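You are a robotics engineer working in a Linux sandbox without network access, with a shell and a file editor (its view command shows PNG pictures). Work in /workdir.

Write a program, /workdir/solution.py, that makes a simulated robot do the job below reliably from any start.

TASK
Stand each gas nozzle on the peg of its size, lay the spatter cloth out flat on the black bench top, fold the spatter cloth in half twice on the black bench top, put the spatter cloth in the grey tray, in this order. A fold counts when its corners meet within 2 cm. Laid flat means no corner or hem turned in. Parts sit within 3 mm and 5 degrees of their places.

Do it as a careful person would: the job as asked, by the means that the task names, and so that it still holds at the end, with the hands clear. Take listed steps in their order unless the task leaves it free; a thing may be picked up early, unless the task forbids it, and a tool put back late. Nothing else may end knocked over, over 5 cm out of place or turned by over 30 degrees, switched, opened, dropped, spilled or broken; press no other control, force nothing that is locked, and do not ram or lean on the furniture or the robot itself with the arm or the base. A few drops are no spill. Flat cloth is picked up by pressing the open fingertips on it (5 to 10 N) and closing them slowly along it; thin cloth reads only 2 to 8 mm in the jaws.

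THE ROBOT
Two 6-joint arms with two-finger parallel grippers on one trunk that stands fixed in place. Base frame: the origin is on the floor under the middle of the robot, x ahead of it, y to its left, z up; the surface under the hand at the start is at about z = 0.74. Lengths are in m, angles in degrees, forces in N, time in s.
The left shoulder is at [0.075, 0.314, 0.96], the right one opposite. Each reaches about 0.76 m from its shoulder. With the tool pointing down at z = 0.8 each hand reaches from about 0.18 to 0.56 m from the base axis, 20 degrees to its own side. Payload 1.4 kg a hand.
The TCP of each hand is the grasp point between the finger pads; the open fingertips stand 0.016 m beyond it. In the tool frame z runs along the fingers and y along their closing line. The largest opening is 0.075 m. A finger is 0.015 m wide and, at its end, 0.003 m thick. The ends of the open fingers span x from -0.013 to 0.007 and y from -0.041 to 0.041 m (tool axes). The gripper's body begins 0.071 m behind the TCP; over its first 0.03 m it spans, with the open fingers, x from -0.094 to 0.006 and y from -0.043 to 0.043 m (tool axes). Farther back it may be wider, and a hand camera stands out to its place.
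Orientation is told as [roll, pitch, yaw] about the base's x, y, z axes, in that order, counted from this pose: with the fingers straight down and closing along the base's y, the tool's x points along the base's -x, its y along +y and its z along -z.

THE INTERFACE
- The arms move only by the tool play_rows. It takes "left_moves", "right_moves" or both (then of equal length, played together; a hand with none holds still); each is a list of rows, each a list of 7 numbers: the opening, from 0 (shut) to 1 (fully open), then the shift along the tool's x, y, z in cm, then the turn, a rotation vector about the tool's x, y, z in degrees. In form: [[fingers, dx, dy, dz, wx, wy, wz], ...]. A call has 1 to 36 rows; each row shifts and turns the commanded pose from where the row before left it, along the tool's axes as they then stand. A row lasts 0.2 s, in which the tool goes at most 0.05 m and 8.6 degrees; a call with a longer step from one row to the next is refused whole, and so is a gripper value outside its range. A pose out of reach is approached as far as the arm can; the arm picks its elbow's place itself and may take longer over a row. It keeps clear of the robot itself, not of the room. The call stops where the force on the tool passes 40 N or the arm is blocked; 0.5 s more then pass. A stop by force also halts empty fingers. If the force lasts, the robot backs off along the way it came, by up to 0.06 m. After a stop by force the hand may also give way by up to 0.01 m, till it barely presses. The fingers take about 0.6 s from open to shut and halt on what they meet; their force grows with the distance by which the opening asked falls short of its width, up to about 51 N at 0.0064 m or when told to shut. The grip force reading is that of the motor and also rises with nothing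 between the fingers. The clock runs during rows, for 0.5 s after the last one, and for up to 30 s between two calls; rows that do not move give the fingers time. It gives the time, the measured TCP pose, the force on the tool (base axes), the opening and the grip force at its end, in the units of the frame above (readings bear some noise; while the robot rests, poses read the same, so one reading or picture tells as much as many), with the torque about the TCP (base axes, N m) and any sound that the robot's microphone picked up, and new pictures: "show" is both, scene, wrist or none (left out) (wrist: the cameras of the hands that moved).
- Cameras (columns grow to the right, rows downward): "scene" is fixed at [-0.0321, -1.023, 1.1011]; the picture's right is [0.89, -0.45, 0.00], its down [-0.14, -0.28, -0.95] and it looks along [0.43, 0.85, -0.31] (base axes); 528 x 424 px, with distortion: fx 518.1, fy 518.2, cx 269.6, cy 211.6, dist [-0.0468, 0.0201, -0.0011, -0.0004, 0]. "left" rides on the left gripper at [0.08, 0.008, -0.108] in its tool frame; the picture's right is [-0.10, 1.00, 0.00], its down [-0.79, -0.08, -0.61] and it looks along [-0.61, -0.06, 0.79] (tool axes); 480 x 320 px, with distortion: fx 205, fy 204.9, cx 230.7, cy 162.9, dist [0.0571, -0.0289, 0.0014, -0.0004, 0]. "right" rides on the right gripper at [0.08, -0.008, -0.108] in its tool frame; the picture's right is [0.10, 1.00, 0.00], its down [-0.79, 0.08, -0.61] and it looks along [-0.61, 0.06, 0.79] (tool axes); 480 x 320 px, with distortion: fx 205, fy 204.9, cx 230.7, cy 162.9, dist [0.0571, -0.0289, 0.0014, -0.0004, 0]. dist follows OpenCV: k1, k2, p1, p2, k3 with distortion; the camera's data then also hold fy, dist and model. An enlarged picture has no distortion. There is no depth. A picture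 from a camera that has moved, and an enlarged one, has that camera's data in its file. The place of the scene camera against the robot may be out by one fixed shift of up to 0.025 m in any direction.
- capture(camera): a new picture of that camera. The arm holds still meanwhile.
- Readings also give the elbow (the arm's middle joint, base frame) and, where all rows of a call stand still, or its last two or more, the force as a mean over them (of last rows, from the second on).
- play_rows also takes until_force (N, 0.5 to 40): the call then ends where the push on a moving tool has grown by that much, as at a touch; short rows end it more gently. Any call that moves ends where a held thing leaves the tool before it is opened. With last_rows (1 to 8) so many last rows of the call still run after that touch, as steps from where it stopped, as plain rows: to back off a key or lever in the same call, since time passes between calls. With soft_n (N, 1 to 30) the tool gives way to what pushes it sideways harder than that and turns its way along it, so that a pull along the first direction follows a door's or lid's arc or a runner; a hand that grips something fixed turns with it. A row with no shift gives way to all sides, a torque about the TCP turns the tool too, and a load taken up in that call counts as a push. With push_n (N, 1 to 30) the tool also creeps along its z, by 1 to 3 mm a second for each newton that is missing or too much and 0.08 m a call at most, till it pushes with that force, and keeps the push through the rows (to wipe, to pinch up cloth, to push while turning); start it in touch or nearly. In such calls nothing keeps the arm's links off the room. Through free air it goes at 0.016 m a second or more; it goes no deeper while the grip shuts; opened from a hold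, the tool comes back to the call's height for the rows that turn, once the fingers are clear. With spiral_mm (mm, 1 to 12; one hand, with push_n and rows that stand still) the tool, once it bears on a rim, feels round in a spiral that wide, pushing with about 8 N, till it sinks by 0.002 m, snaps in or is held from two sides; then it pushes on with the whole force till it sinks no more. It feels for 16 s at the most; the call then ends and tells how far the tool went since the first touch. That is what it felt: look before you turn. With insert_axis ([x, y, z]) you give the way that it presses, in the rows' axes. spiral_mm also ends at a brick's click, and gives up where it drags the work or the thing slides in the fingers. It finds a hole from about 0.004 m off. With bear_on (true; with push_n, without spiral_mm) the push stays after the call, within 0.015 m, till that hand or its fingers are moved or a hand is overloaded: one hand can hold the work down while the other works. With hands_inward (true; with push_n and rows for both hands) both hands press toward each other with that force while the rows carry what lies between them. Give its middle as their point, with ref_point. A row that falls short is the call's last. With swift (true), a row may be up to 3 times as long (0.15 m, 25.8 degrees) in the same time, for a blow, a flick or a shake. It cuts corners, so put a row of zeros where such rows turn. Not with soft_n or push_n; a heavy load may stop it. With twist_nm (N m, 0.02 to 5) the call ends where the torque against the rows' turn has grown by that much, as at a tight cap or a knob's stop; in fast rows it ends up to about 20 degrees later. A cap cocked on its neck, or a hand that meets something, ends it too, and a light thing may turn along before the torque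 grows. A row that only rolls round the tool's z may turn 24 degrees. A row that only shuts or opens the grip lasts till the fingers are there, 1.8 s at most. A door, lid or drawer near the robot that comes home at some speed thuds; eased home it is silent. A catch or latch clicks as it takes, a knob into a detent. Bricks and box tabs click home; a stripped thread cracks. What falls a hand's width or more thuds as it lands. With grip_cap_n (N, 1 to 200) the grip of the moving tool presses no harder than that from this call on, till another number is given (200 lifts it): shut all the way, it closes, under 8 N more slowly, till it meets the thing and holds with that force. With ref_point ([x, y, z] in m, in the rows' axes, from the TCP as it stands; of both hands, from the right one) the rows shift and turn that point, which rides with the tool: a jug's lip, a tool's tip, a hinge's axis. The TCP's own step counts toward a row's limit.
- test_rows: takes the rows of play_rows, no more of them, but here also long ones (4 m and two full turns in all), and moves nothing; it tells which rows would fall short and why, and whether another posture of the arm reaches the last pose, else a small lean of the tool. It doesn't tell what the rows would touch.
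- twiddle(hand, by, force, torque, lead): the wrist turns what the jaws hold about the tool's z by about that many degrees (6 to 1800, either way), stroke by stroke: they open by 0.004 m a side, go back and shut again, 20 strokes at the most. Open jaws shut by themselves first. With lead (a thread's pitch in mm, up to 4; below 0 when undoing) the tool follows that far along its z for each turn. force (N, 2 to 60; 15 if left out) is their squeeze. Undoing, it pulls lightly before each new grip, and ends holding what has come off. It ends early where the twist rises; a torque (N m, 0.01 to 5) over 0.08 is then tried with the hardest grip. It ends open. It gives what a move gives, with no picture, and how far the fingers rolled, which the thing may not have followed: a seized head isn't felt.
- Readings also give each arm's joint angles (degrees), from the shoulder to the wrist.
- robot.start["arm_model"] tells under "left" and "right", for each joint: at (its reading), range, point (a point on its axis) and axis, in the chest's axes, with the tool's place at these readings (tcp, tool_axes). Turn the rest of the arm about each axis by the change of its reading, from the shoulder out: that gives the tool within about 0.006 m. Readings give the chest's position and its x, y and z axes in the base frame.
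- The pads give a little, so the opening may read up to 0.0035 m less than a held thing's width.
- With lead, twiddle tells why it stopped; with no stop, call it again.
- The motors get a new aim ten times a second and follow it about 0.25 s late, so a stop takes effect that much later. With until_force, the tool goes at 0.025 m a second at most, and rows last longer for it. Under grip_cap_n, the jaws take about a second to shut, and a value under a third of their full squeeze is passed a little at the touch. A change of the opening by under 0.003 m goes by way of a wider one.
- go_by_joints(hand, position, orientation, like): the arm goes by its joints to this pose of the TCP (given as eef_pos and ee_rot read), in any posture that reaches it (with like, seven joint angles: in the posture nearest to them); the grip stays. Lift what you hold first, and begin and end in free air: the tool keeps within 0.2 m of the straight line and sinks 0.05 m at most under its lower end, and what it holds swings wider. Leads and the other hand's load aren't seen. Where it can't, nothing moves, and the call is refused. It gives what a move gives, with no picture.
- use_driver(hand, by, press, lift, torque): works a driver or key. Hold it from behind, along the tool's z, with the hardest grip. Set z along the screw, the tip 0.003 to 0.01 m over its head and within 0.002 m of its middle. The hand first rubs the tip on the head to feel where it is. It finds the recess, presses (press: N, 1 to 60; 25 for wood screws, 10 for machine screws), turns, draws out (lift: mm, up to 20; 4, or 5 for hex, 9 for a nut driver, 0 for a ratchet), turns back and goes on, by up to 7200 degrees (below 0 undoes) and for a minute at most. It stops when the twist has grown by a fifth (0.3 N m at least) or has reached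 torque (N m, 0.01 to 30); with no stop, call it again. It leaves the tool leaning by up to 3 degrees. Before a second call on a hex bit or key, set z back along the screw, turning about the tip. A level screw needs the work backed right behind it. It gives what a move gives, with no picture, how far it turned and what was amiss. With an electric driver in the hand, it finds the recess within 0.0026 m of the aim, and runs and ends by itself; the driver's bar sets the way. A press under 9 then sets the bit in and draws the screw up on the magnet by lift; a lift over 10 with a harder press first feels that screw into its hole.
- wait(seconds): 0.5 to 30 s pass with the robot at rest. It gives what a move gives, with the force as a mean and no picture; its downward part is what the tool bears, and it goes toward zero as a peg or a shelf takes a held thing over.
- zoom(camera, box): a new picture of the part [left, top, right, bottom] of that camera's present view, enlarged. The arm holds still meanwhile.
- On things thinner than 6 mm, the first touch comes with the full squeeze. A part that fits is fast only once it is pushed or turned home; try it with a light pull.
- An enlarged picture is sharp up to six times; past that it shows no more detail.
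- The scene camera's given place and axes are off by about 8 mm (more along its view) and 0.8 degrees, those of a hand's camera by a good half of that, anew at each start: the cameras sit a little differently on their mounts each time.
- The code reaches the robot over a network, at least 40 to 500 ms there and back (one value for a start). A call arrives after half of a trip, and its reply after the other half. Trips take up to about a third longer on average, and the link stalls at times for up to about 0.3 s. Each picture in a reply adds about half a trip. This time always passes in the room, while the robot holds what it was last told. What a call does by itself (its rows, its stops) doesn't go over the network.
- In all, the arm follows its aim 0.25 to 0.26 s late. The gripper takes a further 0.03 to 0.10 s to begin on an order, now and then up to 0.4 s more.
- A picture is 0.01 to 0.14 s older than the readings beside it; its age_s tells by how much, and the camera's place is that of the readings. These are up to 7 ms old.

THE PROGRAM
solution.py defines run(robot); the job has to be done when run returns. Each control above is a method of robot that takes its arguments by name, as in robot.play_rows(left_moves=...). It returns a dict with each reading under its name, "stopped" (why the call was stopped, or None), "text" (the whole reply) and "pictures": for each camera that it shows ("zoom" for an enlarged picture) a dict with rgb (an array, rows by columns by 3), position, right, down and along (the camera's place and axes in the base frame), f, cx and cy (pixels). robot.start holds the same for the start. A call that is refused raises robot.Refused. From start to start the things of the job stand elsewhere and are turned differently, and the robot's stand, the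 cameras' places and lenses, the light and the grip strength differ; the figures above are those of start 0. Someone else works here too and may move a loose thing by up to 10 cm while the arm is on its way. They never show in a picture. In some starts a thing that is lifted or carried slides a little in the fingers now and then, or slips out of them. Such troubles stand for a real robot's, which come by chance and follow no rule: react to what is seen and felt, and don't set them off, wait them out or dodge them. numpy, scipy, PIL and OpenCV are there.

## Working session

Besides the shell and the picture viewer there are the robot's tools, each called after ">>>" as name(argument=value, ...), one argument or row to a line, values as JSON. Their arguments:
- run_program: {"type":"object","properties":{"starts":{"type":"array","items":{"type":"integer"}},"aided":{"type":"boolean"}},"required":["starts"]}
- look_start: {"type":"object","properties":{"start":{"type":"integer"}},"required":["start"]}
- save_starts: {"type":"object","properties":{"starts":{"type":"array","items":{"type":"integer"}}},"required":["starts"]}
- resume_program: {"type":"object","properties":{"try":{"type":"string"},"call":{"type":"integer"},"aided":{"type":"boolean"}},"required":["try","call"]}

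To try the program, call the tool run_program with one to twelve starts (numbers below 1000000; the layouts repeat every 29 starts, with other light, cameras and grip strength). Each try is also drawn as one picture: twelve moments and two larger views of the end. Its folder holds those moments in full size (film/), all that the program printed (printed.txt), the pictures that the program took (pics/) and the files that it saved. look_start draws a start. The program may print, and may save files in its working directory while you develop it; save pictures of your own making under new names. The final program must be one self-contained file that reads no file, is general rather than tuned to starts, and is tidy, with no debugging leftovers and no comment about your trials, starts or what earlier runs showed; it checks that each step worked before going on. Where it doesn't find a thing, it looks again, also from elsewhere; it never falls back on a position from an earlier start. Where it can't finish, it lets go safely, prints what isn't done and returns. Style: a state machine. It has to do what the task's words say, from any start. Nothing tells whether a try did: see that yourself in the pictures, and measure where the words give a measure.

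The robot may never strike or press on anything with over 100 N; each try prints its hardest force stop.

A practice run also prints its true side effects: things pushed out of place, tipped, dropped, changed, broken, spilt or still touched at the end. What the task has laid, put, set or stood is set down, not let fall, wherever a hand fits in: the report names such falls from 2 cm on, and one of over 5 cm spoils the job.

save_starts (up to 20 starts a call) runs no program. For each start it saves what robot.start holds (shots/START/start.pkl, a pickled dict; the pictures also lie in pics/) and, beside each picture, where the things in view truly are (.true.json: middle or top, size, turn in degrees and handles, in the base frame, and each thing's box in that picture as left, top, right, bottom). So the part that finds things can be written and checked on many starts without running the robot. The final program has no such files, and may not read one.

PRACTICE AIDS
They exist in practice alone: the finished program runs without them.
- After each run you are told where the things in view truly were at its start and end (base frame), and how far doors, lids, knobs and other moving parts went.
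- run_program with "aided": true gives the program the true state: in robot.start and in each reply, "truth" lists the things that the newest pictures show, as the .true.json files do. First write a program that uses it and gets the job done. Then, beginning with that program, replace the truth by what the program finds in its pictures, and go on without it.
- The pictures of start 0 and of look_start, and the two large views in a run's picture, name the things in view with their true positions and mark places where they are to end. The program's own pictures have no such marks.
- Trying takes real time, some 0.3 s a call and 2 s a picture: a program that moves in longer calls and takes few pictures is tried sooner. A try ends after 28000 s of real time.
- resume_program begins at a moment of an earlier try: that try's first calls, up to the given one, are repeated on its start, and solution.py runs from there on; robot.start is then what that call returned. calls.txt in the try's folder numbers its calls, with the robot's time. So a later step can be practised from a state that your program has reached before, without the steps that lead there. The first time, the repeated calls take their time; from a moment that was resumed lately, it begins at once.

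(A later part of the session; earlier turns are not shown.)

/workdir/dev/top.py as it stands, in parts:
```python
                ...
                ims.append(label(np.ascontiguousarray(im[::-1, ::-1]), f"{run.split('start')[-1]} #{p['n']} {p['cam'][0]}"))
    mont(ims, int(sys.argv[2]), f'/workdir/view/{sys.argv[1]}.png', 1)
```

>>> run_program(
  starts=[58,59,60,61,62,63,64,65,66,67,68,69],
  aided=false,
)

```text
start 58: the program ran to its end; ended at 641 s after 507 calls; force stops 0; side effects: none; picture: runs/096_start58/film.png
truly, at the start (base frame, m): ten millimetre gas nozzle middle [0.366, 0.531, 0.756], turned -15.0 degrees; thirteen millimetre gas nozzle middle [0.625, 0.392, 0.758], turned -105.0 degrees; sixteen millimetre gas nozzle middle [0.457, 0.342, 0.759], turned 96.0 degrees; nineteen millimetre gas nozzle middle [0.601, 0.487, 0.761], turned 48.0 degrees; twenty-two millimetre gas nozzle middle [0.561, 0.374, 0.762], turned -52.0 degrees; twenty-five millimetre gas nozzle middle [0.343, 0.399, 0.763], turned 165.0 degrees; spatter cloth middle [0.518, -0.065, 0.745], its own corners [[0.482, -0.095, 0.744], [0.379, -0.282, 0.741], [0.405, -0.151, 0.742], [0.694, 0.148, 0.765]], 52% lying open; black bench top top [0.6, -0.03, 0.74], turned -90.0 degrees; grey tray top [0.452, -0.446, 0.744], turned -95.0 degrees; wide bush middle [0.445, 0.79, 0.757], turned -90.0 degrees; corner boss middle [0.5, 0.79, 0.757], turned -90.0 degrees
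truly, at the end (base frame, m): ten millimetre gas nozzle middle [0.335, 0.26, 0.77], turned -11.0 degrees; thirteen millimetre gas nozzle middle [0.393, 0.26, 0.779], turned -95.0 degrees; sixteen millimetre gas nozzle middle [0.441, 0.26, 0.773], turned 96.0 degrees; nineteen millimetre gas nozzle middle [0.494, 0.26, 0.775], turned 44.0 degrees; twenty-two millimetre gas nozzle middle [0.547, 0.259, 0.776], turned -102.0 degrees; twenty-five millimetre gas nozzle middle [0.6, 0.26, 0.777], turned 160.0 degrees; spatter cloth middle [0.405, -0.462, 0.75], its own corners [[0.334, -0.351, 0.753], [0.345, -0.347, 0.745], [0.338, -0.343, 0.746], [0.335, -0.346, 0.753]], 26% lying open; black bench top top [0.6, -0.03, 0.74], turned -90.0 degrees; grey tray top [0.452, -0.446, 0.744], turned -95.0 degrees; grey tray middle [0.452, -0.446, 0.757], turned -95.0 degrees; wide bush middle [0.445, 0.79, 0.757], turned -90.0 degrees
0 s: survey
34 s: find_nozzles
36 s: move_nozzle
68 s: move_nozzle
  the 22 mm nozzle is not as it was seen before
74 s: find_nozzles
76 s: move_nozzle
113 s: move_nozzle
152 s: move_nozzle
186 s: move_nozzle
  the nozzle has slipped out
202 s: find_nozzles
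204 s: move_nozzle
257 s: move_nozzle
  the 13 mm nozzle is not as it was seen before
260 s: find_nozzles
260 s: find_tray
271 s: check_flat
274 s: spread_out
343 s: check_flat
352 s: lay_near_hem
391 s: check_flat
397 s: fold_first
432 s: check_halved
440 s: turn_lengthways
462 s: check_halved
472 s: fold_second
507 s: wipe
566 s: check_quartered
578 s: turn_to_tray
597 s: check_quartered
607 s: put_in_tray
639 s: check_tray

start 59: the program ran to its end; ended at 798 s after 679 calls; force stops 0; side effects: none; picture: runs/096_start59/film.png
truly, at the start (base frame, m): ten millimetre gas nozzle middle [0.388, 0.447, 0.756], turned -37.0 degrees; thirteen millimetre gas nozzle middle [0.466, 0.362, 0.758], turned -84.0 degrees; sixteen millimetre gas nozzle middle [0.412, 0.398, 0.759], turned -49.0 degrees; nineteen millimetre gas nozzle middle [0.491, 0.42, 0.761], turned -2.0 degrees; twenty-two millimetre gas nozzle middle [0.573, 0.396, 0.762], turned 152.0 degrees; twenty-five millimetre gas nozzle middle [0.499, 0.473, 0.763], turned 113.0 degrees; spatter cloth middle [0.43, 0.041, 0.745], its own corners [[0.397, 0.009, 0.744], [0.307, -0.185, 0.741], [0.324, -0.053, 0.742], [0.591, 0.266, 0.765]], 51% lying open; black bench top top [0.55, 0.02, 0.74], turned -90.0 degrees; grey tray top [0.436, -0.385, 0.744], turned -109.0 degrees; wide bush middle [0.395, 0.84, 0.757], turned -90.0 degrees; grey tray middle [0.436, -0.385, 0.757], turned -109.0 degrees
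truly, at the end (base frame, m): ten millimetre gas nozzle middle [0.285, 0.31, 0.77], turned -37.0 degrees; thirteen millimetre gas nozzle middle [0.338, 0.31, 0.772], turned -164.0 degrees; sixteen millimetre gas nozzle middle [0.391, 0.31, 0.773], turned -23.0 degrees; nineteen millimetre gas nozzle middle [0.444, 0.31, 0.775], turned -5.0 degrees; twenty-two millimetre gas nozzle middle [0.497, 0.31, 0.776], turned 154.0 degrees; twenty-five millimetre gas nozzle middle [0.55, 0.31, 0.777], turned 73.0 degrees; spatter cloth middle [0.379, -0.399, 0.75], its own corners [[0.342, -0.268, 0.752], [0.328, -0.285, 0.745], [0.323, -0.279, 0.747], [0.339, -0.263, 0.749]], 26% lying open; black bench top top [0.55, 0.02, 0.74], turned -90.0 degrees; grey tray top [0.436, -0.385, 0.744], turned -109.0 degrees; grey tray middle [0.436, -0.385, 0.757], turned -109.0 degrees; wide bush middle [0.395, 0.84, 0.757], turned -90.0 degrees
0 s: survey
36 s: find_nozzles
37 s: move_nozzle
72 s: move_nozzle
167 s: move_nozzle
220 s: move_nozzle
254 s: move_nozzle
310 s: move_nozzle
  the nozzle has slipped out
325 s: find_nozzles
327 s: move_nozzle
380 s: find_nozzles
380 s: find_tray
390 s: check_flat
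394 s: spread_out
448 s: check_flat
455 s: lay_near_hem
496 s: check_flat
500 s: lay_near_hem
535 s: check_flat
539 s: fold_first
576 s: check_halved
586 s: turn_lengthways
607 s: check_halved
616 s: fold_second
668 s: wipe
727 s: check_quartered
739 s: turn_to_tray
758 s: check_quartered
766 s: put_in_tray
795 s: check_tray

start 60: the program ran to its end; ended at 936 s after 622 calls; force stops 0; side effects: none; picture: runs/096_start60/film.png
truly, at the start (base frame, m): ten millimetre gas nozzle middle [0.421, 0.461, 0.756], turned -51.0 degrees; thirteen millimetre gas nozzle middle [0.381, 0.414, 0.758], turned 133.0 degrees; sixteen millimetre gas nozzle middle [0.37, 0.327, 0.759], turned -24.0 degrees; nineteen millimetre gas nozzle middle [0.494, 0.387, 0.761], turned 112.0 degrees; twenty-two millimetre gas nozzle middle [0.334, 0.464, 0.762], turned -111.0 degrees; twenty-five millimetre gas nozzle middle [0.301, 0.36, 0.763], turned 32.0 degrees; spatter cloth middle [0.414, -0.014, 0.745], its own corners [[0.381, -0.046, 0.744], [0.294, -0.241, 0.741], [0.309, -0.109, 0.742], [0.571, 0.214, 0.765]], 52% lying open; black bench top top [0.55, -0.03, 0.74], turned -90.0 degrees; grey tray top [0.408, -0.443, 0.744], turned -104.0 degrees; nozzle leaflet middle [0.733, 0.195, 0.873], turned -86.0 degrees; grey tray middle [0.408, -0.443, 0.757], turned -104.0 degrees
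truly, at the end (base frame, m): ten millimetre gas nozzle middle [0.285, 0.259, 0.77], turned -55.0 degrees; thirteen millimetre gas nozzle middle [0.338, 0.26, 0.772], turned 140.0 degrees; sixteen millimetre gas nozzle middle [0.391, 0.26, 0.773], turned -27.0 degrees; nineteen millimetre gas nozzle middle [0.444, 0.26, 0.775], turned 115.0 degrees; twenty-two millimetre gas nozzle middle [0.497, 0.26, 0.776], turned -107.0 degrees; twenty-five millimetre gas nozzle middle [0.55, 0.259, 0.777], turned 32.0 degrees; spatter cloth middle [0.37, -0.444, 0.75], its own corners [[0.301, -0.337, 0.754], [0.346, -0.318, 0.745], [0.334, -0.313, 0.745], [0.332, -0.309, 0.747]], 27% lying open; black bench top top [0.55, -0.03, 0.74], turned -90.0 degrees; grey tray top [0.408, -0.443, 0.744], turned -104.0 degrees; grey tray middle [0.408, -0.443, 0.757], turned -104.0 degrees; wide bush middle [0.395, 0.79, 0.757], turned -90.0 degrees; corner boss middle [0.45, 0.79, 0.757], turned -90.0 degrees; wide bush middle [0.395, 0.84, 0.757], turned -90.0 degrees
0 s: survey
40 s: find_nozzles
42 s: move_nozzle
  the 25 mm nozzle is not seen on its peg
94 s: find_nozzles
116 s: move_nozzle
165 s: move_nozzle
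214 s: move_nozzle
261 s: move_nozzle
322 s: move_nozzle
361 s: find_nozzles
361 s: find_tray
374 s: check_flat
377 s: spread_out
442 s: check_flat
450 s: lay_near_hem
492 s: check_flat
496 s: draw_far_hem
512 s: check_flat
518 s: fold_first
  the cloth is not held at its middle
553 s: check_flat
565 s: spread_out
612 s: check_flat
617 s: lay_near_hem
662 s: check_flat
667 s: fold_first
705 s: check_halved
713 s: turn_lengthways
738 s: check_halved
746 s: fold_second
789 s: wipe
856 s: check_quartered
868 s: turn_to_tray
891 s: check_quartered
900 s: put_in_tray
933 s: check_tray

start 61: the program ran to its end; ended at 674 s after 496 calls; force stops 0; side effects: none; picture: runs/096_start61/film.png
truly, at the start (base frame, m): ten millimetre gas nozzle middle [0.576, 0.411, 0.756], turned 22.0 degrees; thirteen millimetre gas nozzle middle [0.347, 0.555, 0.758], turned 43.0 degrees; sixteen millimetre gas nozzle middle [0.516, 0.437, 0.759], turned 3.0 degrees; nineteen millimetre gas nozzle middle [0.486, 0.507, 0.761], turned 97.0 degrees; twenty-two millimetre gas nozzle middle [0.401, 0.509, 0.762], turned -118.0 degrees; twenty-five millimetre gas nozzle middle [0.506, 0.582, 0.763], turned 49.0 degrees; spatter cloth middle [0.509, 0.082, 0.745], its own corners [[0.477, 0.049, 0.744], [0.394, -0.148, 0.741], [0.406, -0.016, 0.742], [0.662, 0.312, 0.765]], 51% lying open; black bench top top [0.6, 0.07, 0.74], turned -90.0 degrees; grey tray top [0.519, -0.32, 0.744], turned -85.0 degrees
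truly, at the end (base frame, m): ten millimetre gas nozzle middle [0.335, 0.36, 0.77], turned -58.0 degrees; thirteen millimetre gas nozzle middle [0.388, 0.36, 0.772], turned 18.0 degrees; sixteen millimetre gas nozzle middle [0.441, 0.36, 0.773], turned 15.0 degrees; nineteen millimetre gas nozzle middle [0.494, 0.36, 0.775], turned 100.0 degrees; twenty-two millimetre gas nozzle middle [0.547, 0.36, 0.776], turned -122.0 degrees; twenty-five millimetre gas nozzle middle [0.601, 0.36, 0.777], turned 53.0 degrees; spatter cloth middle [0.47, -0.342, 0.75], its own corners [[0.378, -0.252, 0.751], [0.391, -0.235, 0.745], [0.382, -0.232, 0.747], [0.378, -0.245, 0.748]], 26% lying open; black bench top top [0.6, 0.07, 0.74], turned -90.0 degrees; grey tray top [0.519, -0.32, 0.744], turned -85.0 degrees; grey tray middle [0.519, -0.32, 0.757], turned -85.0 degrees
0 s: survey
46 s: find_nozzles
48 s: move_nozzle
87 s: move_nozzle
123 s: move_nozzle
159 s: move_nozzle
196 s: move_nozzle
  the nozzle has slipped out
223 s: find_nozzles
226 s: move_nozzle
282 s: find_nozzles
282 s: find_tray
293 s: check_flat
296 s: spread_out
368 s: check_flat
376 s: lay_near_hem
420 s: check_flat
425 s: fold_first
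460 s: check_halved
468 s: turn_lengthways
494 s: check_halved
502 s: fold_second
538 s: wipe
598 s: check_quartered
610 s: turn_to_tray
630 s: check_quartered
639 s: put_in_tray
670 s: check_tray

start 62: the program ran to its end; ended at 1060 s after 764 calls; force stops 0; side effects: none; picture: runs/096_start62/film.png
truly, at the start (base frame, m): ten millimetre gas nozzle middle [0.368, 0.492, 0.756], turned 25.0 degrees; thirteen millimetre gas nozzle middle [0.514, 0.388, 0.758], turned -58.0 degrees; sixteen millimetre gas nozzle middle [0.256, 0.437, 0.759], turned 65.0 degrees; nineteen millimetre gas nozzle middle [0.412, 0.468, 0.761], turned 23.0 degrees; twenty-two millimetre gas nozzle middle [0.386, 0.564, 0.762], turned 1.0 degrees; twenty-five millimetre gas nozzle middle [0.535, 0.457, 0.763], turned -94.0 degrees; spatter cloth middle [0.34, 0.049, 0.745], its own corners [[0.305, 0.02, 0.744], [0.203, -0.169, 0.741], [0.228, -0.038, 0.742], [0.514, 0.265, 0.765]], 52% lying open; black bench top top [0.5, 0.02, 0.74], turned -90.0 degrees; grey tray top [0.437, -0.366, 0.744], turned -95.0 degrees; wide bush middle [0.345, 0.84, 0.757], turned -90.0 degrees
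truly, at the end (base frame, m): ten millimetre gas nozzle middle [0.235, 0.31, 0.77], turned 25.0 degrees; thirteen millimetre gas nozzle middle [0.289, 0.31, 0.772], turned -58.0 degrees; sixteen millimetre gas nozzle middle [0.341, 0.31, 0.773], turned 68.0 degrees; nineteen millimetre gas nozzle middle [0.394, 0.31, 0.775], turned 28.0 degrees; twenty-two millimetre gas nozzle middle [0.447, 0.31, 0.776], turned 2.0 degrees; twenty-five millimetre gas nozzle middle [0.5, 0.31, 0.777], turned -171.0 degrees; spatter cloth middle [0.488, -0.01, 0.744], its own corners [[0.321, 0.204, 0.741], [0.356, -0.223, 0.753], [0.645, -0.21, 0.741], [0.582, 0.205, 0.741]], 78% lying open; black bench top top [0.5, 0.02, 0.74], turned -90.0 degrees; grey tray top [0.437, -0.366, 0.744], turned -95.0 degrees; grey tray middle [0.437, -0.366, 0.757], turned -95.0 degrees; wide bush middle [0.345, 0.84, 0.757], turned -90.0 degrees; corner boss middle [0.4, 0.84, 0.757], turned -90.0 degrees
0 s: survey
41 s: find_nozzles
43 s: move_nozzle
92 s: move_nozzle
135 s: move_nozzle
188 s: move_nozzle
223 s: move_nozzle
258 s: move_nozzle
335 s: find_nozzles
335 s: find_tray
347 s: check_flat
350 s: spread_out
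425 s: check_flat
434 s: wipe_corner
456 s: check_flat
466 s: lay_near_hem
521 s: check_flat
526 s: draw_far_hem
542 s: check_flat
547 s: lay_far_hem
590 s: check_flat
598 s: lay_near_hem
640 s: check_flat
649 s: wipe_corner
671 s: check_flat
680 s: lay_near_hem
729 s: check_flat
735 s: lay_far_hem
773 s: check_flat
780 s: lay_near_hem
822 s: check_flat
829 s: fold_first
  the cloth is not held at its middle
873 s: check_flat
885 s: lay_near_hem
947 s: check_flat
952 s: wipe_corner
979 s: check_flat
986 s: draw_far_hem
1002 s: check_flat
1009 s: lay_far_hem
Not done: lay the cloth flat; fold the cloth once; fold the cloth twice; put the cloth in the tray

start 63: the program ran to its end; ended at 778 s after 633 calls; force stops 0; side effects: none; picture: runs/096_start63/film.png
truly, at the start (base frame, m): ten millimetre gas nozzle middle [0.416, 0.41, 0.756], turned 133.0 degrees; thirteen millimetre gas nozzle middle [0.364, 0.492, 0.758], turned -154.0 degrees; sixteen millimetre gas nozzle middle [0.306, 0.417, 0.759], turned -116.0 degrees; nineteen millimetre gas nozzle middle [0.567, 0.499, 0.761], turned -131.0 degrees; twenty-two millimetre gas nozzle middle [0.473, 0.343, 0.762], turned -62.0 degrees; twenty-five millimetre gas nozzle middle [0.604, 0.345, 0.763], turned -87.0 degrees; spatter cloth middle [0.462, -0.046, 0.745], its own corners [[0.424, -0.073, 0.744], [0.306, -0.251, 0.741], [0.343, -0.124, 0.742], [0.654, 0.153, 0.765]], 52% lying open; black bench top top [0.6, -0.03, 0.74], turned -90.0 degrees; grey tray top [0.469, -0.455, 0.744], turned -95.0 degrees; wide bush middle [0.445, 0.79, 0.757], turned -90.0 degrees; corner boss middle [0.5, 0.79, 0.757], turned -90.0 degrees; wide bush middle [0.445, 0.84, 0.757], turned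 -90.0 degrees
truly, at the end (base frame, m): twenty-two millimetre gas nozzle middle [0.547, 0.26, 0.776], turned -62.0 degrees; twenty-five millimetre gas nozzle middle [0.6, 0.26, 0.777], turned -88.0 degrees; spatter cloth middle [0.45, -0.468, 0.749], its own corners [[0.383, -0.352, 0.749], [0.399, -0.351, 0.745], [0.396, -0.34, 0.747], [0.384, -0.349, 0.747]], 28% lying open; black bench top top [0.6, -0.03, 0.74], turned -90.0 degrees; grey tray top [0.469, -0.455, 0.744], turned -95.0 degrees; grey tray middle [0.469, -0.455, 0.757], turned -95.0 degrees; wide bush middle [0.445, 0.79, 0.757], turned -90.0 degrees
0 s: survey
37 s: find_nozzles
57 s: move_nozzle
97 s: move_nozzle
134 s: move_nozzle
173 s: move_nozzle
  the 16 mm nozzle is not as it was seen before
177 s: find_nozzles
196 s: move_nozzle
  the 16 mm nozzle is not as it was seen before
200 s: find_nozzles
219 s: move_nozzle
  the 16 mm nozzle is not as it was seen before
222 s: find_nozzles
242 s: move_nozzle
  the 16 mm nozzle is not as it was seen before
245 s: find_nozzles
266 s: move_nozzle
305 s: move_nozzle
347 s: move_nozzle
392 s: find_nozzles
392 s: find_tray
403 s: check_flat
406 s: spread_out
473 s: check_flat
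480 s: lay_near_hem
516 s: check_flat
520 s: fold_first
557 s: check_halved
565 s: turn_lengthways
588 s: check_halved
597 s: fold_second
640 s: wipe
701 s: check_quartered
713 s: turn_to_tray
734 s: check_quartered
744 s: put_in_tray
775 s: check_tray

start 64: the program ran to its end; ended at 973 s after 721 calls; force stops 0; side effects: none; picture: runs/096_start64/film.png
truly, at the start (base frame, m): ten millimetre gas nozzle middle [0.524, 0.439, 0.756], turned 126.0 degrees; thirteen millimetre gas nozzle middle [0.65, 0.454, 0.758], turned 172.0 degrees; sixteen millimetre gas nozzle middle [0.439, 0.428, 0.759], turned -138.0 degrees; nineteen millimetre gas nozzle middle [0.31, 0.47, 0.761], turned 123.0 degrees; twenty-two millimetre gas nozzle middle [0.426, 0.492, 0.762], turned -53.0 degrees; twenty-five millimetre gas nozzle middle [0.329, 0.597, 0.763], turned 134.0 degrees; spatter cloth middle [0.445, 0.08, 0.745], its own corners [[0.406, 0.056, 0.744], [0.279, -0.116, 0.741], [0.322, 0.01, 0.742], [0.648, 0.268, 0.765]], 51% lying open; black bench top top [0.6, 0.07, 0.74], turned -90.0 degrees; grey tray top [0.451, -0.37, 0.744], turned -90.0 degrees
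truly, at the end (base frame, m): sixteen millimetre gas nozzle middle [0.441, 0.36, 0.773], turned 115.0 degrees; nineteen millimetre gas nozzle middle [0.494, 0.36, 0.775], turned 130.0 degrees; twenty-two millimetre gas nozzle middle [0.547, 0.359, 0.776], turned -102.0 degrees; twenty-five millimetre gas nozzle middle [0.6, 0.36, 0.777], turned 133.0 degrees; spatter cloth middle [0.425, -0.403, 0.751], its own corners [[0.346, -0.298, 0.755], [0.354, -0.298, 0.745], [0.348, -0.29, 0.747], [0.347, -0.292, 0.748]], 25% lying open; black bench top top [0.6, 0.07, 0.74], turned -90.0 degrees; grey tray top [0.451, -0.37, 0.744], turned -90.0 degrees; grey tray middle [0.451, -0.37, 0.757], turned -90.0 degrees
0 s: survey
47 s: find_nozzles
58 s: move_nozzle
101 s: move_nozzle
  the nozzle has slipped out
110 s: find_nozzles
114 s: move_nozzle
150 s: move_nozzle
  the 16 mm nozzle is not as it was seen before
154 s: find_nozzles
158 s: move_nozzle
  the nozzle has slipped out
170 s: find_nozzles
174 s: move_nozzle
211 s: move_nozzle
263 s: move_nozzle
  the 22 mm nozzle is not as it was seen before
271 s: find_nozzles
273 s: move_nozzle
300 s: move_nozzle
345 s: move_nozzle
367 s: move_nozzle
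396 s: move_nozzle
446 s: find_nozzles
446 s: find_tray
459 s: check_flat
462 s: spread_out
540 s: check_flat
548 s: lay_near_hem
588 s: check_flat
592 s: fold_first
  the cloth is not held at its middle
622 s: check_flat
633 s: lay_near_hem
682 s: check_flat
687 s: draw_far_hem
702 s: check_flat
708 s: fold_first
748 s: check_halved
755 s: turn_lengthways
779 s: check_halved
788 s: fold_second
829 s: wipe
891 s: check_quartered
903 s: turn_to_tray
922 s: check_quartered
932 s: put_in_tray
970 s: check_tray

start 65: the program ran to its end; ended at 901 s after 696 calls; force stops 0; side effects: none; picture: runs/096_start65/film.png
truly, at the start (base frame, m): ten millimetre gas nozzle middle [0.244, 0.352, 0.756], turned -46.0 degrees; thirteen millimetre gas nozzle middle [0.499, 0.365, 0.758], turned 28.0 degrees; sixteen millimetre gas nozzle middle [0.297, 0.468, 0.759], turned -110.0 degrees; nineteen millimetre gas nozzle middle [0.531, 0.294, 0.761], turned -95.0 degrees; twenty-two millimetre gas nozzle middle [0.297, 0.315, 0.762], turned -102.0 degrees; twenty-five millimetre gas nozzle middle [0.361, 0.326, 0.763], turned 100.0 degrees; spatter cloth middle [0.409, -0.059, 0.745], its own corners [[0.373, -0.088, 0.744], [0.269, -0.275, 0.741], [0.296, -0.144, 0.742], [0.598, 0.147, 0.757]], 52% lying open; black bench top top [0.5, -0.08, 0.74], turned -90.0 degrees; grey tray top [0.374, -0.487, 0.744], turned -98.0 degrees; wide bush middle [0.345, 0.74, 0.757], turned -90.0 degrees; corner boss middle [0.4, 0.74, 0.757], turned -90.0 degrees; wide bush middle [0.345, 0.79, 0.757], turned -90.0 degrees; corner boss middle [0.45, 0.74, 0.757], turned -90.0 degrees; corner boss middle [0.4, 0.79, 0.757], turned -90.0 degrees; slotted top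 plate middle [0.27, 0.835, 0.766], turned -90.0 degrees; corner boss middle [0.45, 0.79, 0.757], turned -90.0 degrees
truly, at the end (base frame, m): ten millimetre gas nozzle middle [0.235, 0.21, 0.77], turned -58.0 degrees; thirteen millimetre gas nozzle middle [0.288, 0.21, 0.772], turned 29.0 degrees; sixteen millimetre gas nozzle middle [0.341, 0.21, 0.773], turned -114.0 degrees; nineteen millimetre gas nozzle middle [0.394, 0.21, 0.775], turned 170.0 degrees; twenty-two millimetre gas nozzle middle [0.447, 0.21, 0.776], turned -99.0 degrees; twenty-five millimetre gas nozzle middle [0.5, 0.21, 0.777], turned 98.0 degrees; spatter cloth middle [0.353, -0.08, 0.745], its own corners [[0.217, 0.125, 0.741], [0.256, -0.297, 0.741], [0.488, -0.294, 0.741], [0.464, 0.14, 0.741]], 69% lying open; black bench top top [0.5, -0.08, 0.74], turned -90.0 degrees; grey tray top [0.374, -0.487, 0.744], turned -98.0 degrees; grey tray middle [0.374, -0.487, 0.757], turned -98.0 degrees; wide bush middle [0.345, 0.74, 0.757], turned -90.0 degrees; corner boss middle [0.4, 0.74, 0.757], turned -90.0 degrees; wide bush middle [0.345, 0.79, 0.757], turned -90.0 degrees; corner boss middle [0.45, 0.74, 0.757], turned -90.0 degrees; corner boss middle [0.4, 0.79, 0.757], turned -90.0 degrees; corner boss middle [0.45, 0.79, 0.757], turned -90.0 degrees
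0 s: survey
34 s: find_nozzles
35 s: move_nozzle
68 s: move_nozzle
107 s: move_nozzle
143 s: move_nozzle
175 s: move_nozzle
202 s: move_nozzle
243 s: find_nozzles
243 s: find_tray
254 s: check_flat
257 s: spread_out
318 s: check_flat
326 s: wipe_corner
347 s: check_flat
359 s: wipe_corner
384 s: check_flat
400 s: lay_near_hem
447 s: check_flat
454 s: wipe_corner
478 s: check_flat
486 s: lay_far_hem
527 s: check_flat
534 s: lay_near_hem
579 s: check_flat
586 s: wipe_corner
611 s: check_flat
623 s: wipe_corner
645 s: check_flat
660 s: lay_far_hem
700 s: check_flat
705 s: lay_near_hem
741 s: check_flat
746 s: draw_far_hem
758 s: check_flat
764 s: lay_far_hem
800 s: check_flat
808 s: lay_near_hem
852 s: check_flat
859 s: fold_first
  the cloth is not held at its middle
Not done: fold the cloth once; fold the cloth twice; put the cloth in the tray

start 66: the program ran to its end; ended at 698 s after 515 calls; force stops 0; side effects: none; picture: runs/096_start66/film.png
truly, at the start (base frame, m): ten millimetre gas nozzle middle [0.381, 0.568, 0.756], turned -44.0 degrees; thirteen millimetre gas nozzle middle [0.617, 0.503, 0.758], turned 81.0 degrees; sixteen millimetre gas nozzle middle [0.439, 0.606, 0.759], turned 164.0 degrees; nineteen millimetre gas nozzle middle [0.446, 0.454, 0.761], turned 91.0 degrees; twenty-two millimetre gas nozzle middle [0.606, 0.449, 0.762], turned 125.0 degrees; twenty-five millimetre gas nozzle middle [0.501, 0.486, 0.763], turned -169.0 degrees; spatter cloth middle [0.452, 0.053, 0.745], its own corners [[0.413, 0.029, 0.744], [0.284, -0.142, 0.741], [0.329, -0.017, 0.742], [0.656, 0.24, 0.765]], 52% lying open; black bench top top [0.6, 0.07, 0.74], turned -90.0 degrees; grey tray top [0.537, -0.31, 0.744], turned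 -82.0 degrees
truly, at the end (base frame, m): ten millimetre gas nozzle middle [0.335, 0.36, 0.77], turned -42.0 degrees; thirteen millimetre gas nozzle middle [0.389, 0.36, 0.772], turned 81.0 degrees; sixteen millimetre gas nozzle middle [0.441, 0.36, 0.773], turned 145.0 degrees; nineteen millimetre gas nozzle middle [0.494, 0.36, 0.775], turned 88.0 degrees; twenty-two millimetre gas nozzle middle [0.547, 0.36, 0.776], turned 128.0 degrees; twenty-five millimetre gas nozzle middle [0.6, 0.36, 0.777], turned -172.0 degrees; spatter cloth middle [0.529, -0.333, 0.749], its own corners [[0.413, -0.279, 0.749], [0.436, -0.235, 0.745], [0.43, -0.227, 0.748], [0.434, -0.24, 0.753]], 29% lying open; black bench top top [0.6, 0.07, 0.74], turned -90.0 degrees; grey tray top [0.537, -0.31, 0.744], turned -82.0 degrees; grey tray middle [0.537, -0.31, 0.757], turned -82.0 degrees
0 s: survey
48 s: find_nozzles
49 s: move_nozzle
91 s: move_nozzle
126 s: move_nozzle
171 s: move_nozzle
214 s: move_nozzle
249 s: move_nozzle
284 s: find_nozzles
284 s: find_tray
295 s: check_flat
300 s: spread_out
376 s: check_flat
383 s: lay_near_hem
422 s: check_flat
426 s: fold_first
468 s: check_halved
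476 s: turn_lengthways
502 s: check_halved
514 s: fold_second
558 s: wipe
621 s: check_quartered
632 s: turn_to_tray
653 s: check_quartered
662 s: put_in_tray
695 s: check_tray

start 67: the program ran to its end; ended at 755 s after 593 calls; force stops 0; side effects: none; picture: runs/096_start67/film.png
truly, at the start (base frame, m): ten millimetre gas nozzle middle [0.324, 0.467, 0.756], turned -64.0 degrees; thirteen millimetre gas nozzle middle [0.531, 0.441, 0.758], turned 64.0 degrees; sixteen millimetre gas nozzle middle [0.394, 0.433, 0.759], turned 120.0 degrees; nineteen millimetre gas nozzle middle [0.451, 0.391, 0.761], turned 170.0 degrees; twenty-two millimetre gas nozzle middle [0.674, 0.578, 0.762], turned 68.0 degrees; twenty-five millimetre gas nozzle middle [0.646, 0.404, 0.763], turned -13.0 degrees; spatter cloth middle [0.481, 0.056, 0.745], its own corners [[0.445, 0.027, 0.744], [0.34, -0.159, 0.741], [0.368, -0.029, 0.742], [0.659, 0.268, 0.765]], 51% lying open; black bench top top [0.6, 0.02, 0.74], turned -90.0 degrees; grey tray top [0.552, -0.376, 0.744], turned -103.0 degrees
truly, at the end (base frame, m): ten millimetre gas nozzle middle [0.335, 0.31, 0.77], turned -35.0 degrees; thirteen millimetre gas nozzle middle [0.388, 0.31, 0.772], turned 56.0 degrees; sixteen millimetre gas nozzle middle [0.441, 0.31, 0.773], turned 121.0 degrees; nineteen millimetre gas nozzle middle [0.494, 0.31, 0.775], turned 168.0 degrees; twenty-two millimetre gas nozzle middle [0.547, 0.31, 0.776], turned -26.0 degrees; twenty-five millimetre gas nozzle middle [0.601, 0.309, 0.777], turned -21.0 degrees; spatter cloth middle [0.517, -0.396, 0.751], its own corners [[0.435, -0.311, 0.751], [0.44, -0.292, 0.745], [0.44, -0.279, 0.749], [0.439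, -0.289, 0.749]], 27% lying open; black bench top top [0.6, 0.02, 0.74], turned -90.0 degrees; grey tray top [0.552, -0.376, 0.744], turned -103.0 degrees; grey tray middle [0.552, -0.376, 0.757], turned -103.0 degrees
0 s: survey
35 s: find_nozzles
48 s: move_nozzle
84 s: move_nozzle
121 s: move_nozzle
154 s: move_nozzle
194 s: move_nozzle
  the nozzle has slipped out
217 s: find_nozzles
219 s: move_nozzle
250 s: move_nozzle
  no nozzle can be taken
252 s: find_nozzles
261 s: move_nozzle
290 s: move_nozzle
324 s: move_nozzle
366 s: find_nozzles
366 s: find_tray
379 s: check_flat
382 s: spread_out
445 s: check_flat
452 s: lay_near_hem
488 s: check_flat
492 s: fold_first
533 s: check_halved
542 s: turn_lengthways
565 s: check_halved
572 s: fold_second
608 s: wipe
667 s: check_quartered
679 s: turn_to_tray
700 s: check_quartered
709 s: put_in_tray
751 s: check_tray

start 68: the program ran to its end; ended at 920 s after 688 calls; force stops 0; side effects: none; picture: runs/096_start68/film.png
truly, at the start (base frame, m): ten millimetre gas nozzle middle [0.45, 0.48, 0.756], turned 47.0 degrees; thirteen millimetre gas nozzle middle [0.584, 0.433, 0.758], turned 77.0 degrees; sixteen millimetre gas nozzle middle [0.323, 0.357, 0.759], turned -120.0 degrees; nineteen millimetre gas nozzle middle [0.382, 0.352, 0.761], turned 14.0 degrees; twenty-two millimetre gas nozzle middle [0.637, 0.453, 0.762], turned 86.0 degrees; twenty-five millimetre gas nozzle middle [0.47, 0.361, 0.763], turned 137.0 degrees; spatter cloth middle [0.44, -0.046, 0.745], its own corners [[0.4, -0.069, 0.744], [0.267, -0.236, 0.741], [0.315, -0.112, 0.742], [0.649, 0.135, 0.765]], 52% lying open; black bench top top [0.6, -0.03, 0.74], turned -90.0 degrees; grey tray top [0.508,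 -0.455, 0.744], turned -92.0 degrees; wide bush middle [0.445, 0.79, 0.757], turned -90.0 degrees; corner boss middle [0.5, 0.79, 0.757], turned -90.0 degrees; wide bush middle [0.445, 0.84, 0.757], turned -90.0 degrees
truly, at the end (base frame, m): ten millimetre gas nozzle middle [0.335, 0.26, 0.77], turned 43.0 degrees; thirteen millimetre gas nozzle middle [0.388, 0.26, 0.772], turned 77.0 degrees; sixteen millimetre gas nozzle middle [0.441, 0.26, 0.773], turned -118.0 degrees; nineteen millimetre gas nozzle middle [0.494, 0.26, 0.775], turned 10.0 degrees; twenty-two millimetre gas nozzle middle [0.547, 0.26, 0.776], turned 87.0 degrees; twenty-five millimetre gas nozzle middle [0.6, 0.26, 0.777], turned 130.0 degrees; spatter cloth middle [0.467, -0.469, 0.749], its own corners [[0.391, -0.363, 0.762], [0.397, -0.365, 0.745], [0.394, -0.354, 0.748], [0.39, -0.355, 0.748]], 27% lying open; black bench top top [0.6, -0.03, 0.74], turned -90.0 degrees; grey tray top [0.508, -0.455, 0.744], turned -92.0 degrees; grey tray middle [0.508, -0.455, 0.757], turned -92.0 degrees; wide bush middle [0.445, 0.79, 0.757], turned -90.0 degrees
0 s: survey
34 s: find_nozzles
36 s: move_nozzle
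68 s: move_nozzle
103 s: move_nozzle
139 s: move_nozzle
172 s: move_nozzle
208 s: move_nozzle
240 s: find_nozzles
240 s: find_tray
251 s: check_flat
255 s: spread_out
317 s: check_flat
324 s: lay_near_hem
359 s: check_flat
362 s: lay_near_hem
400 s: check_flat
404 s: draw_far_hem
417 s: check_flat
422 s: lay_far_hem
458 s: check_flat
466 s: lay_near_hem
508 s: check_flat
512 s: fold_first
  the cloth is not held at its middle
548 s: check_flat
560 s: spread_out
598 s: check_flat
602 s: lay_near_hem
640 s: check_flat
643 s: draw_far_hem
657 s: check_flat
663 s: fold_first
705 s: check_halved
713 s: turn_lengthways
736 s: check_halved
743 s: fold_second
783 s: wipe
  the hands do not get to their places
818 s: check_quartered
829 s: turn_to_tray
848 s: check_quartered
860 s: turn_to_tray
879 s: check_quartered
891 s: put_in_tray
917 s: check_tray

start 69: the program ran to its end; ended at 538 s after 403 calls; force stops 0; side effects: none; picture: runs/096_start69/film.png
truly, at the start (base frame, m): ten millimetre gas nozzle middle [0.33, 0.312, 0.756], turned -4.0 degrees; thirteen millimetre gas nozzle middle [0.574, 0.275, 0.758], turned 99.0 degrees; sixteen millimetre gas nozzle middle [0.263, 0.26, 0.759], turned 102.0 degrees; nineteen millimetre gas nozzle middle [0.658, 0.434, 0.761], turned -79.0 degrees; twenty-two millimetre gas nozzle middle [0.502, 0.445, 0.762], turned -173.0 degrees; twenty-five millimetre gas nozzle middle [0.48, 0.365, 0.763], turned 89.0 degrees; spatter cloth middle [0.504, -0.09, 0.745], its own corners [[0.465, -0.114, 0.744], [0.336, -0.285, 0.741], [0.381, -0.159, 0.742], [0.708, 0.097, 0.765]], 51% lying open; black bench top top [0.6, -0.08, 0.74], turned -90.0 degrees; grey tray top [0.495, -0.458, 0.744], turned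 -91.0 degrees; wide bush middle [0.445, 0.74, 0.757], turned -90.0 degrees; corner boss middle [0.5, 0.74, 0.757], turned -90.0 degrees; grey tray middle [0.495, -0.458, 0.757], turned -91.0 degrees; wide bush middle [0.445, 0.79, 0.757], turned -90.0 degrees; slotted top plate middle [0.37, 0.835, 0.766], turned -90.0 degrees
truly, at the end (base frame, m): ten millimetre gas nozzle middle [0.335, 0.21, 0.77], turned -5.0 degrees; thirteen millimetre gas nozzle middle [0.388, 0.209, 0.772], turned 17.0 degrees; sixteen millimetre gas nozzle middle [0.441, 0.21, 0.773], turned 142.0 degrees; nineteen millimetre gas nozzle middle [0.495, 0.21, 0.775], turned -83.0 degrees; twenty-two millimetre gas nozzle middle [0.548, 0.21, 0.776], turned -171.0 degrees; twenty-five millimetre gas nozzle middle [0.6, 0.21, 0.777], turned 81.0 degrees; spatter cloth middle [0.504, -0.09, 0.745], its own corners [[0.465, -0.114, 0.744], [0.336, -0.285, 0.741], [0.381, -0.159, 0.742], [0.708, 0.097, 0.765]], 51% lying open; black bench top top [0.6, -0.08, 0.74], turned -90.0 degrees; grey tray top [0.495, -0.458, 0.744], turned -91.0 degrees; grey tray middle [0.495, -0.458, 0.757], turned -91.0 degrees; wide bush middle [0.445, 0.74, 0.757], turned -90.0 degrees; corner boss middle [0.5, 0.74, 0.757], turned -90.0 degrees; slotted top plate middle [0.37, 0.835, 0.766], turned -90.0 degrees
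0 s: survey
42 s: find_nozzles
57 s: move_nozzle
  the 25 mm nozzle is not as it was seen before
61 s: find_nozzles
64 s: move_nozzle
118 s: move_nozzle
168 s: move_nozzle
214 s: move_nozzle
  the nozzle has slipped out
231 s: find_nozzles
235 s: move_nozzle
285 s: move_nozzle
325 s: move_nozzle
356 s: move_nozzle
  the 16 mm nozzle is not seen on its peg
445 s: find_nozzles
449 s: find_tray
462 s: check_flat
468 s: spread_out
  the left hand does not reach far enough
482 s: check_flat
494 s: spread_out
  the left hand does not reach the cloth
498 s: check_flat
505 s: spread_out
  the left hand does not reach the cloth
510 s: check_flat
518 s: spread_out
  the left hand does not reach the cloth
523 s: check_flat
Not done: lay the cloth flat; fold the cloth once; fold the cloth twice; put the cloth in the tray
```

```bash
cd /workdir; ls runs/096_start66; ls runs/096_start66/pics | tail -24 | grep png | tr '\n' ' '; tail -42 runs/096_start66/calls.txt | cut -c1-170
```

```text
calls.txt
film
film.png
pics
printed.txt
solution.py
459_zoom.png 471_left.png 472_right.png 474_left.png 475_right.png 485_right.png 526_right.png 528_right.png 544_right.png 546_right.png 548_zoom.png 566_right.png 474 624.8 s play_rows
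475 626.6 s play_rows
476 626.7 s capture
477 632.3 s play_rows
478 632.5 s capture
479 636.1 s play_rows
480 637.6 s play_rows
481 638.4 s play_rows
482 640.5 s play_rows
483 642.1 s play_rows
484 643.6 s play_rows
485 645.1 s play_rows
486 646.5 s play_rows
487 647.8 s play_rows
488 649.4 s play_rows
489 650.8 s play_rows
490 652.6 s play_rows
491 655.9 s play_rows
492 658.3 s play_rows
493 658.4 s capture
494 661.6 s play_rows
495 661.7 s capture
496 665.7 s play_rows
497 665.8 s zoom
498 666.9 s play_rows
499 668.2 s play_rows
500 669.0 s play_rows
501 672.1 s play_rows
502 673.3 s play_rows
503 674.6 s play_rows
504 675.8 s play_rows
505 677.2 s play_rows
506 681.6 s play_rows
507 682.9 s play_rows
508 684.0 s play_rows
509 689.2 s play_rows
510 690.5 s play_rows
511 692.4 s play_rows
512 694.6 s play_rows
513 696.1 s play_rows
514 696.2 s capture
515 698.3 s play_rows
```

```bash
cd /workdir; cat > dev/last.py <<'E'
# last.py out run ... : the packet before the wipe, after it, before the carry and in the tray, cropped
import sys, glob, cv2, numpy as np
rows=[]
for run in sys.argv[2:]:
    fs=sorted(glob.glob(f'/workdir/runs/{run}/pics/*_right.png'), key=lambda f:int(f.split('/')[-1].split('_')[0]))
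    ims=[]
    for f in [fs[i] for i in (-6,-5,-3,-1)]:
        im=cv2.imread(f); b,g,r=im.astype(int).transpose(2,0,1)
        m=((r-b>45)&(r>g+15)).astype(np.uint8); m=cv2.morphologyEx(m,cv2.MORPH_OPEN,np.ones((3,3)))
        cs=cv2.findContours(m,cv2.RETR_EXTERNAL,cv2.CHAIN_APPROX_NONE)[0]
        x,y,w,h=cv2.boundingRect(max(cs,key=cv2.contourArea)) if cs else (0,0,480,320)
        s=max(w,h)+16; c=cv2.getRectSubPix(im,(s,s),(x+w/2,y+h/2)); c=cv2.resize(c,(330,330),interpolation=cv2.INTER_CUBIC)
        cv2.putText(c,run[-2:]+' '+f.split('/')[-1][:3],(2,14),0,.5,(255,255,255),1); ims.append(c)
    rows.append(np.hstack(ims))
cv2.imwrite(f'/workdir/view/{sys.argv[1]}.png',np.vstack(rows))
E
python dev/last.py a 096_start60 096_start66 096_start67 096_start59
```

```text
(no output)
```

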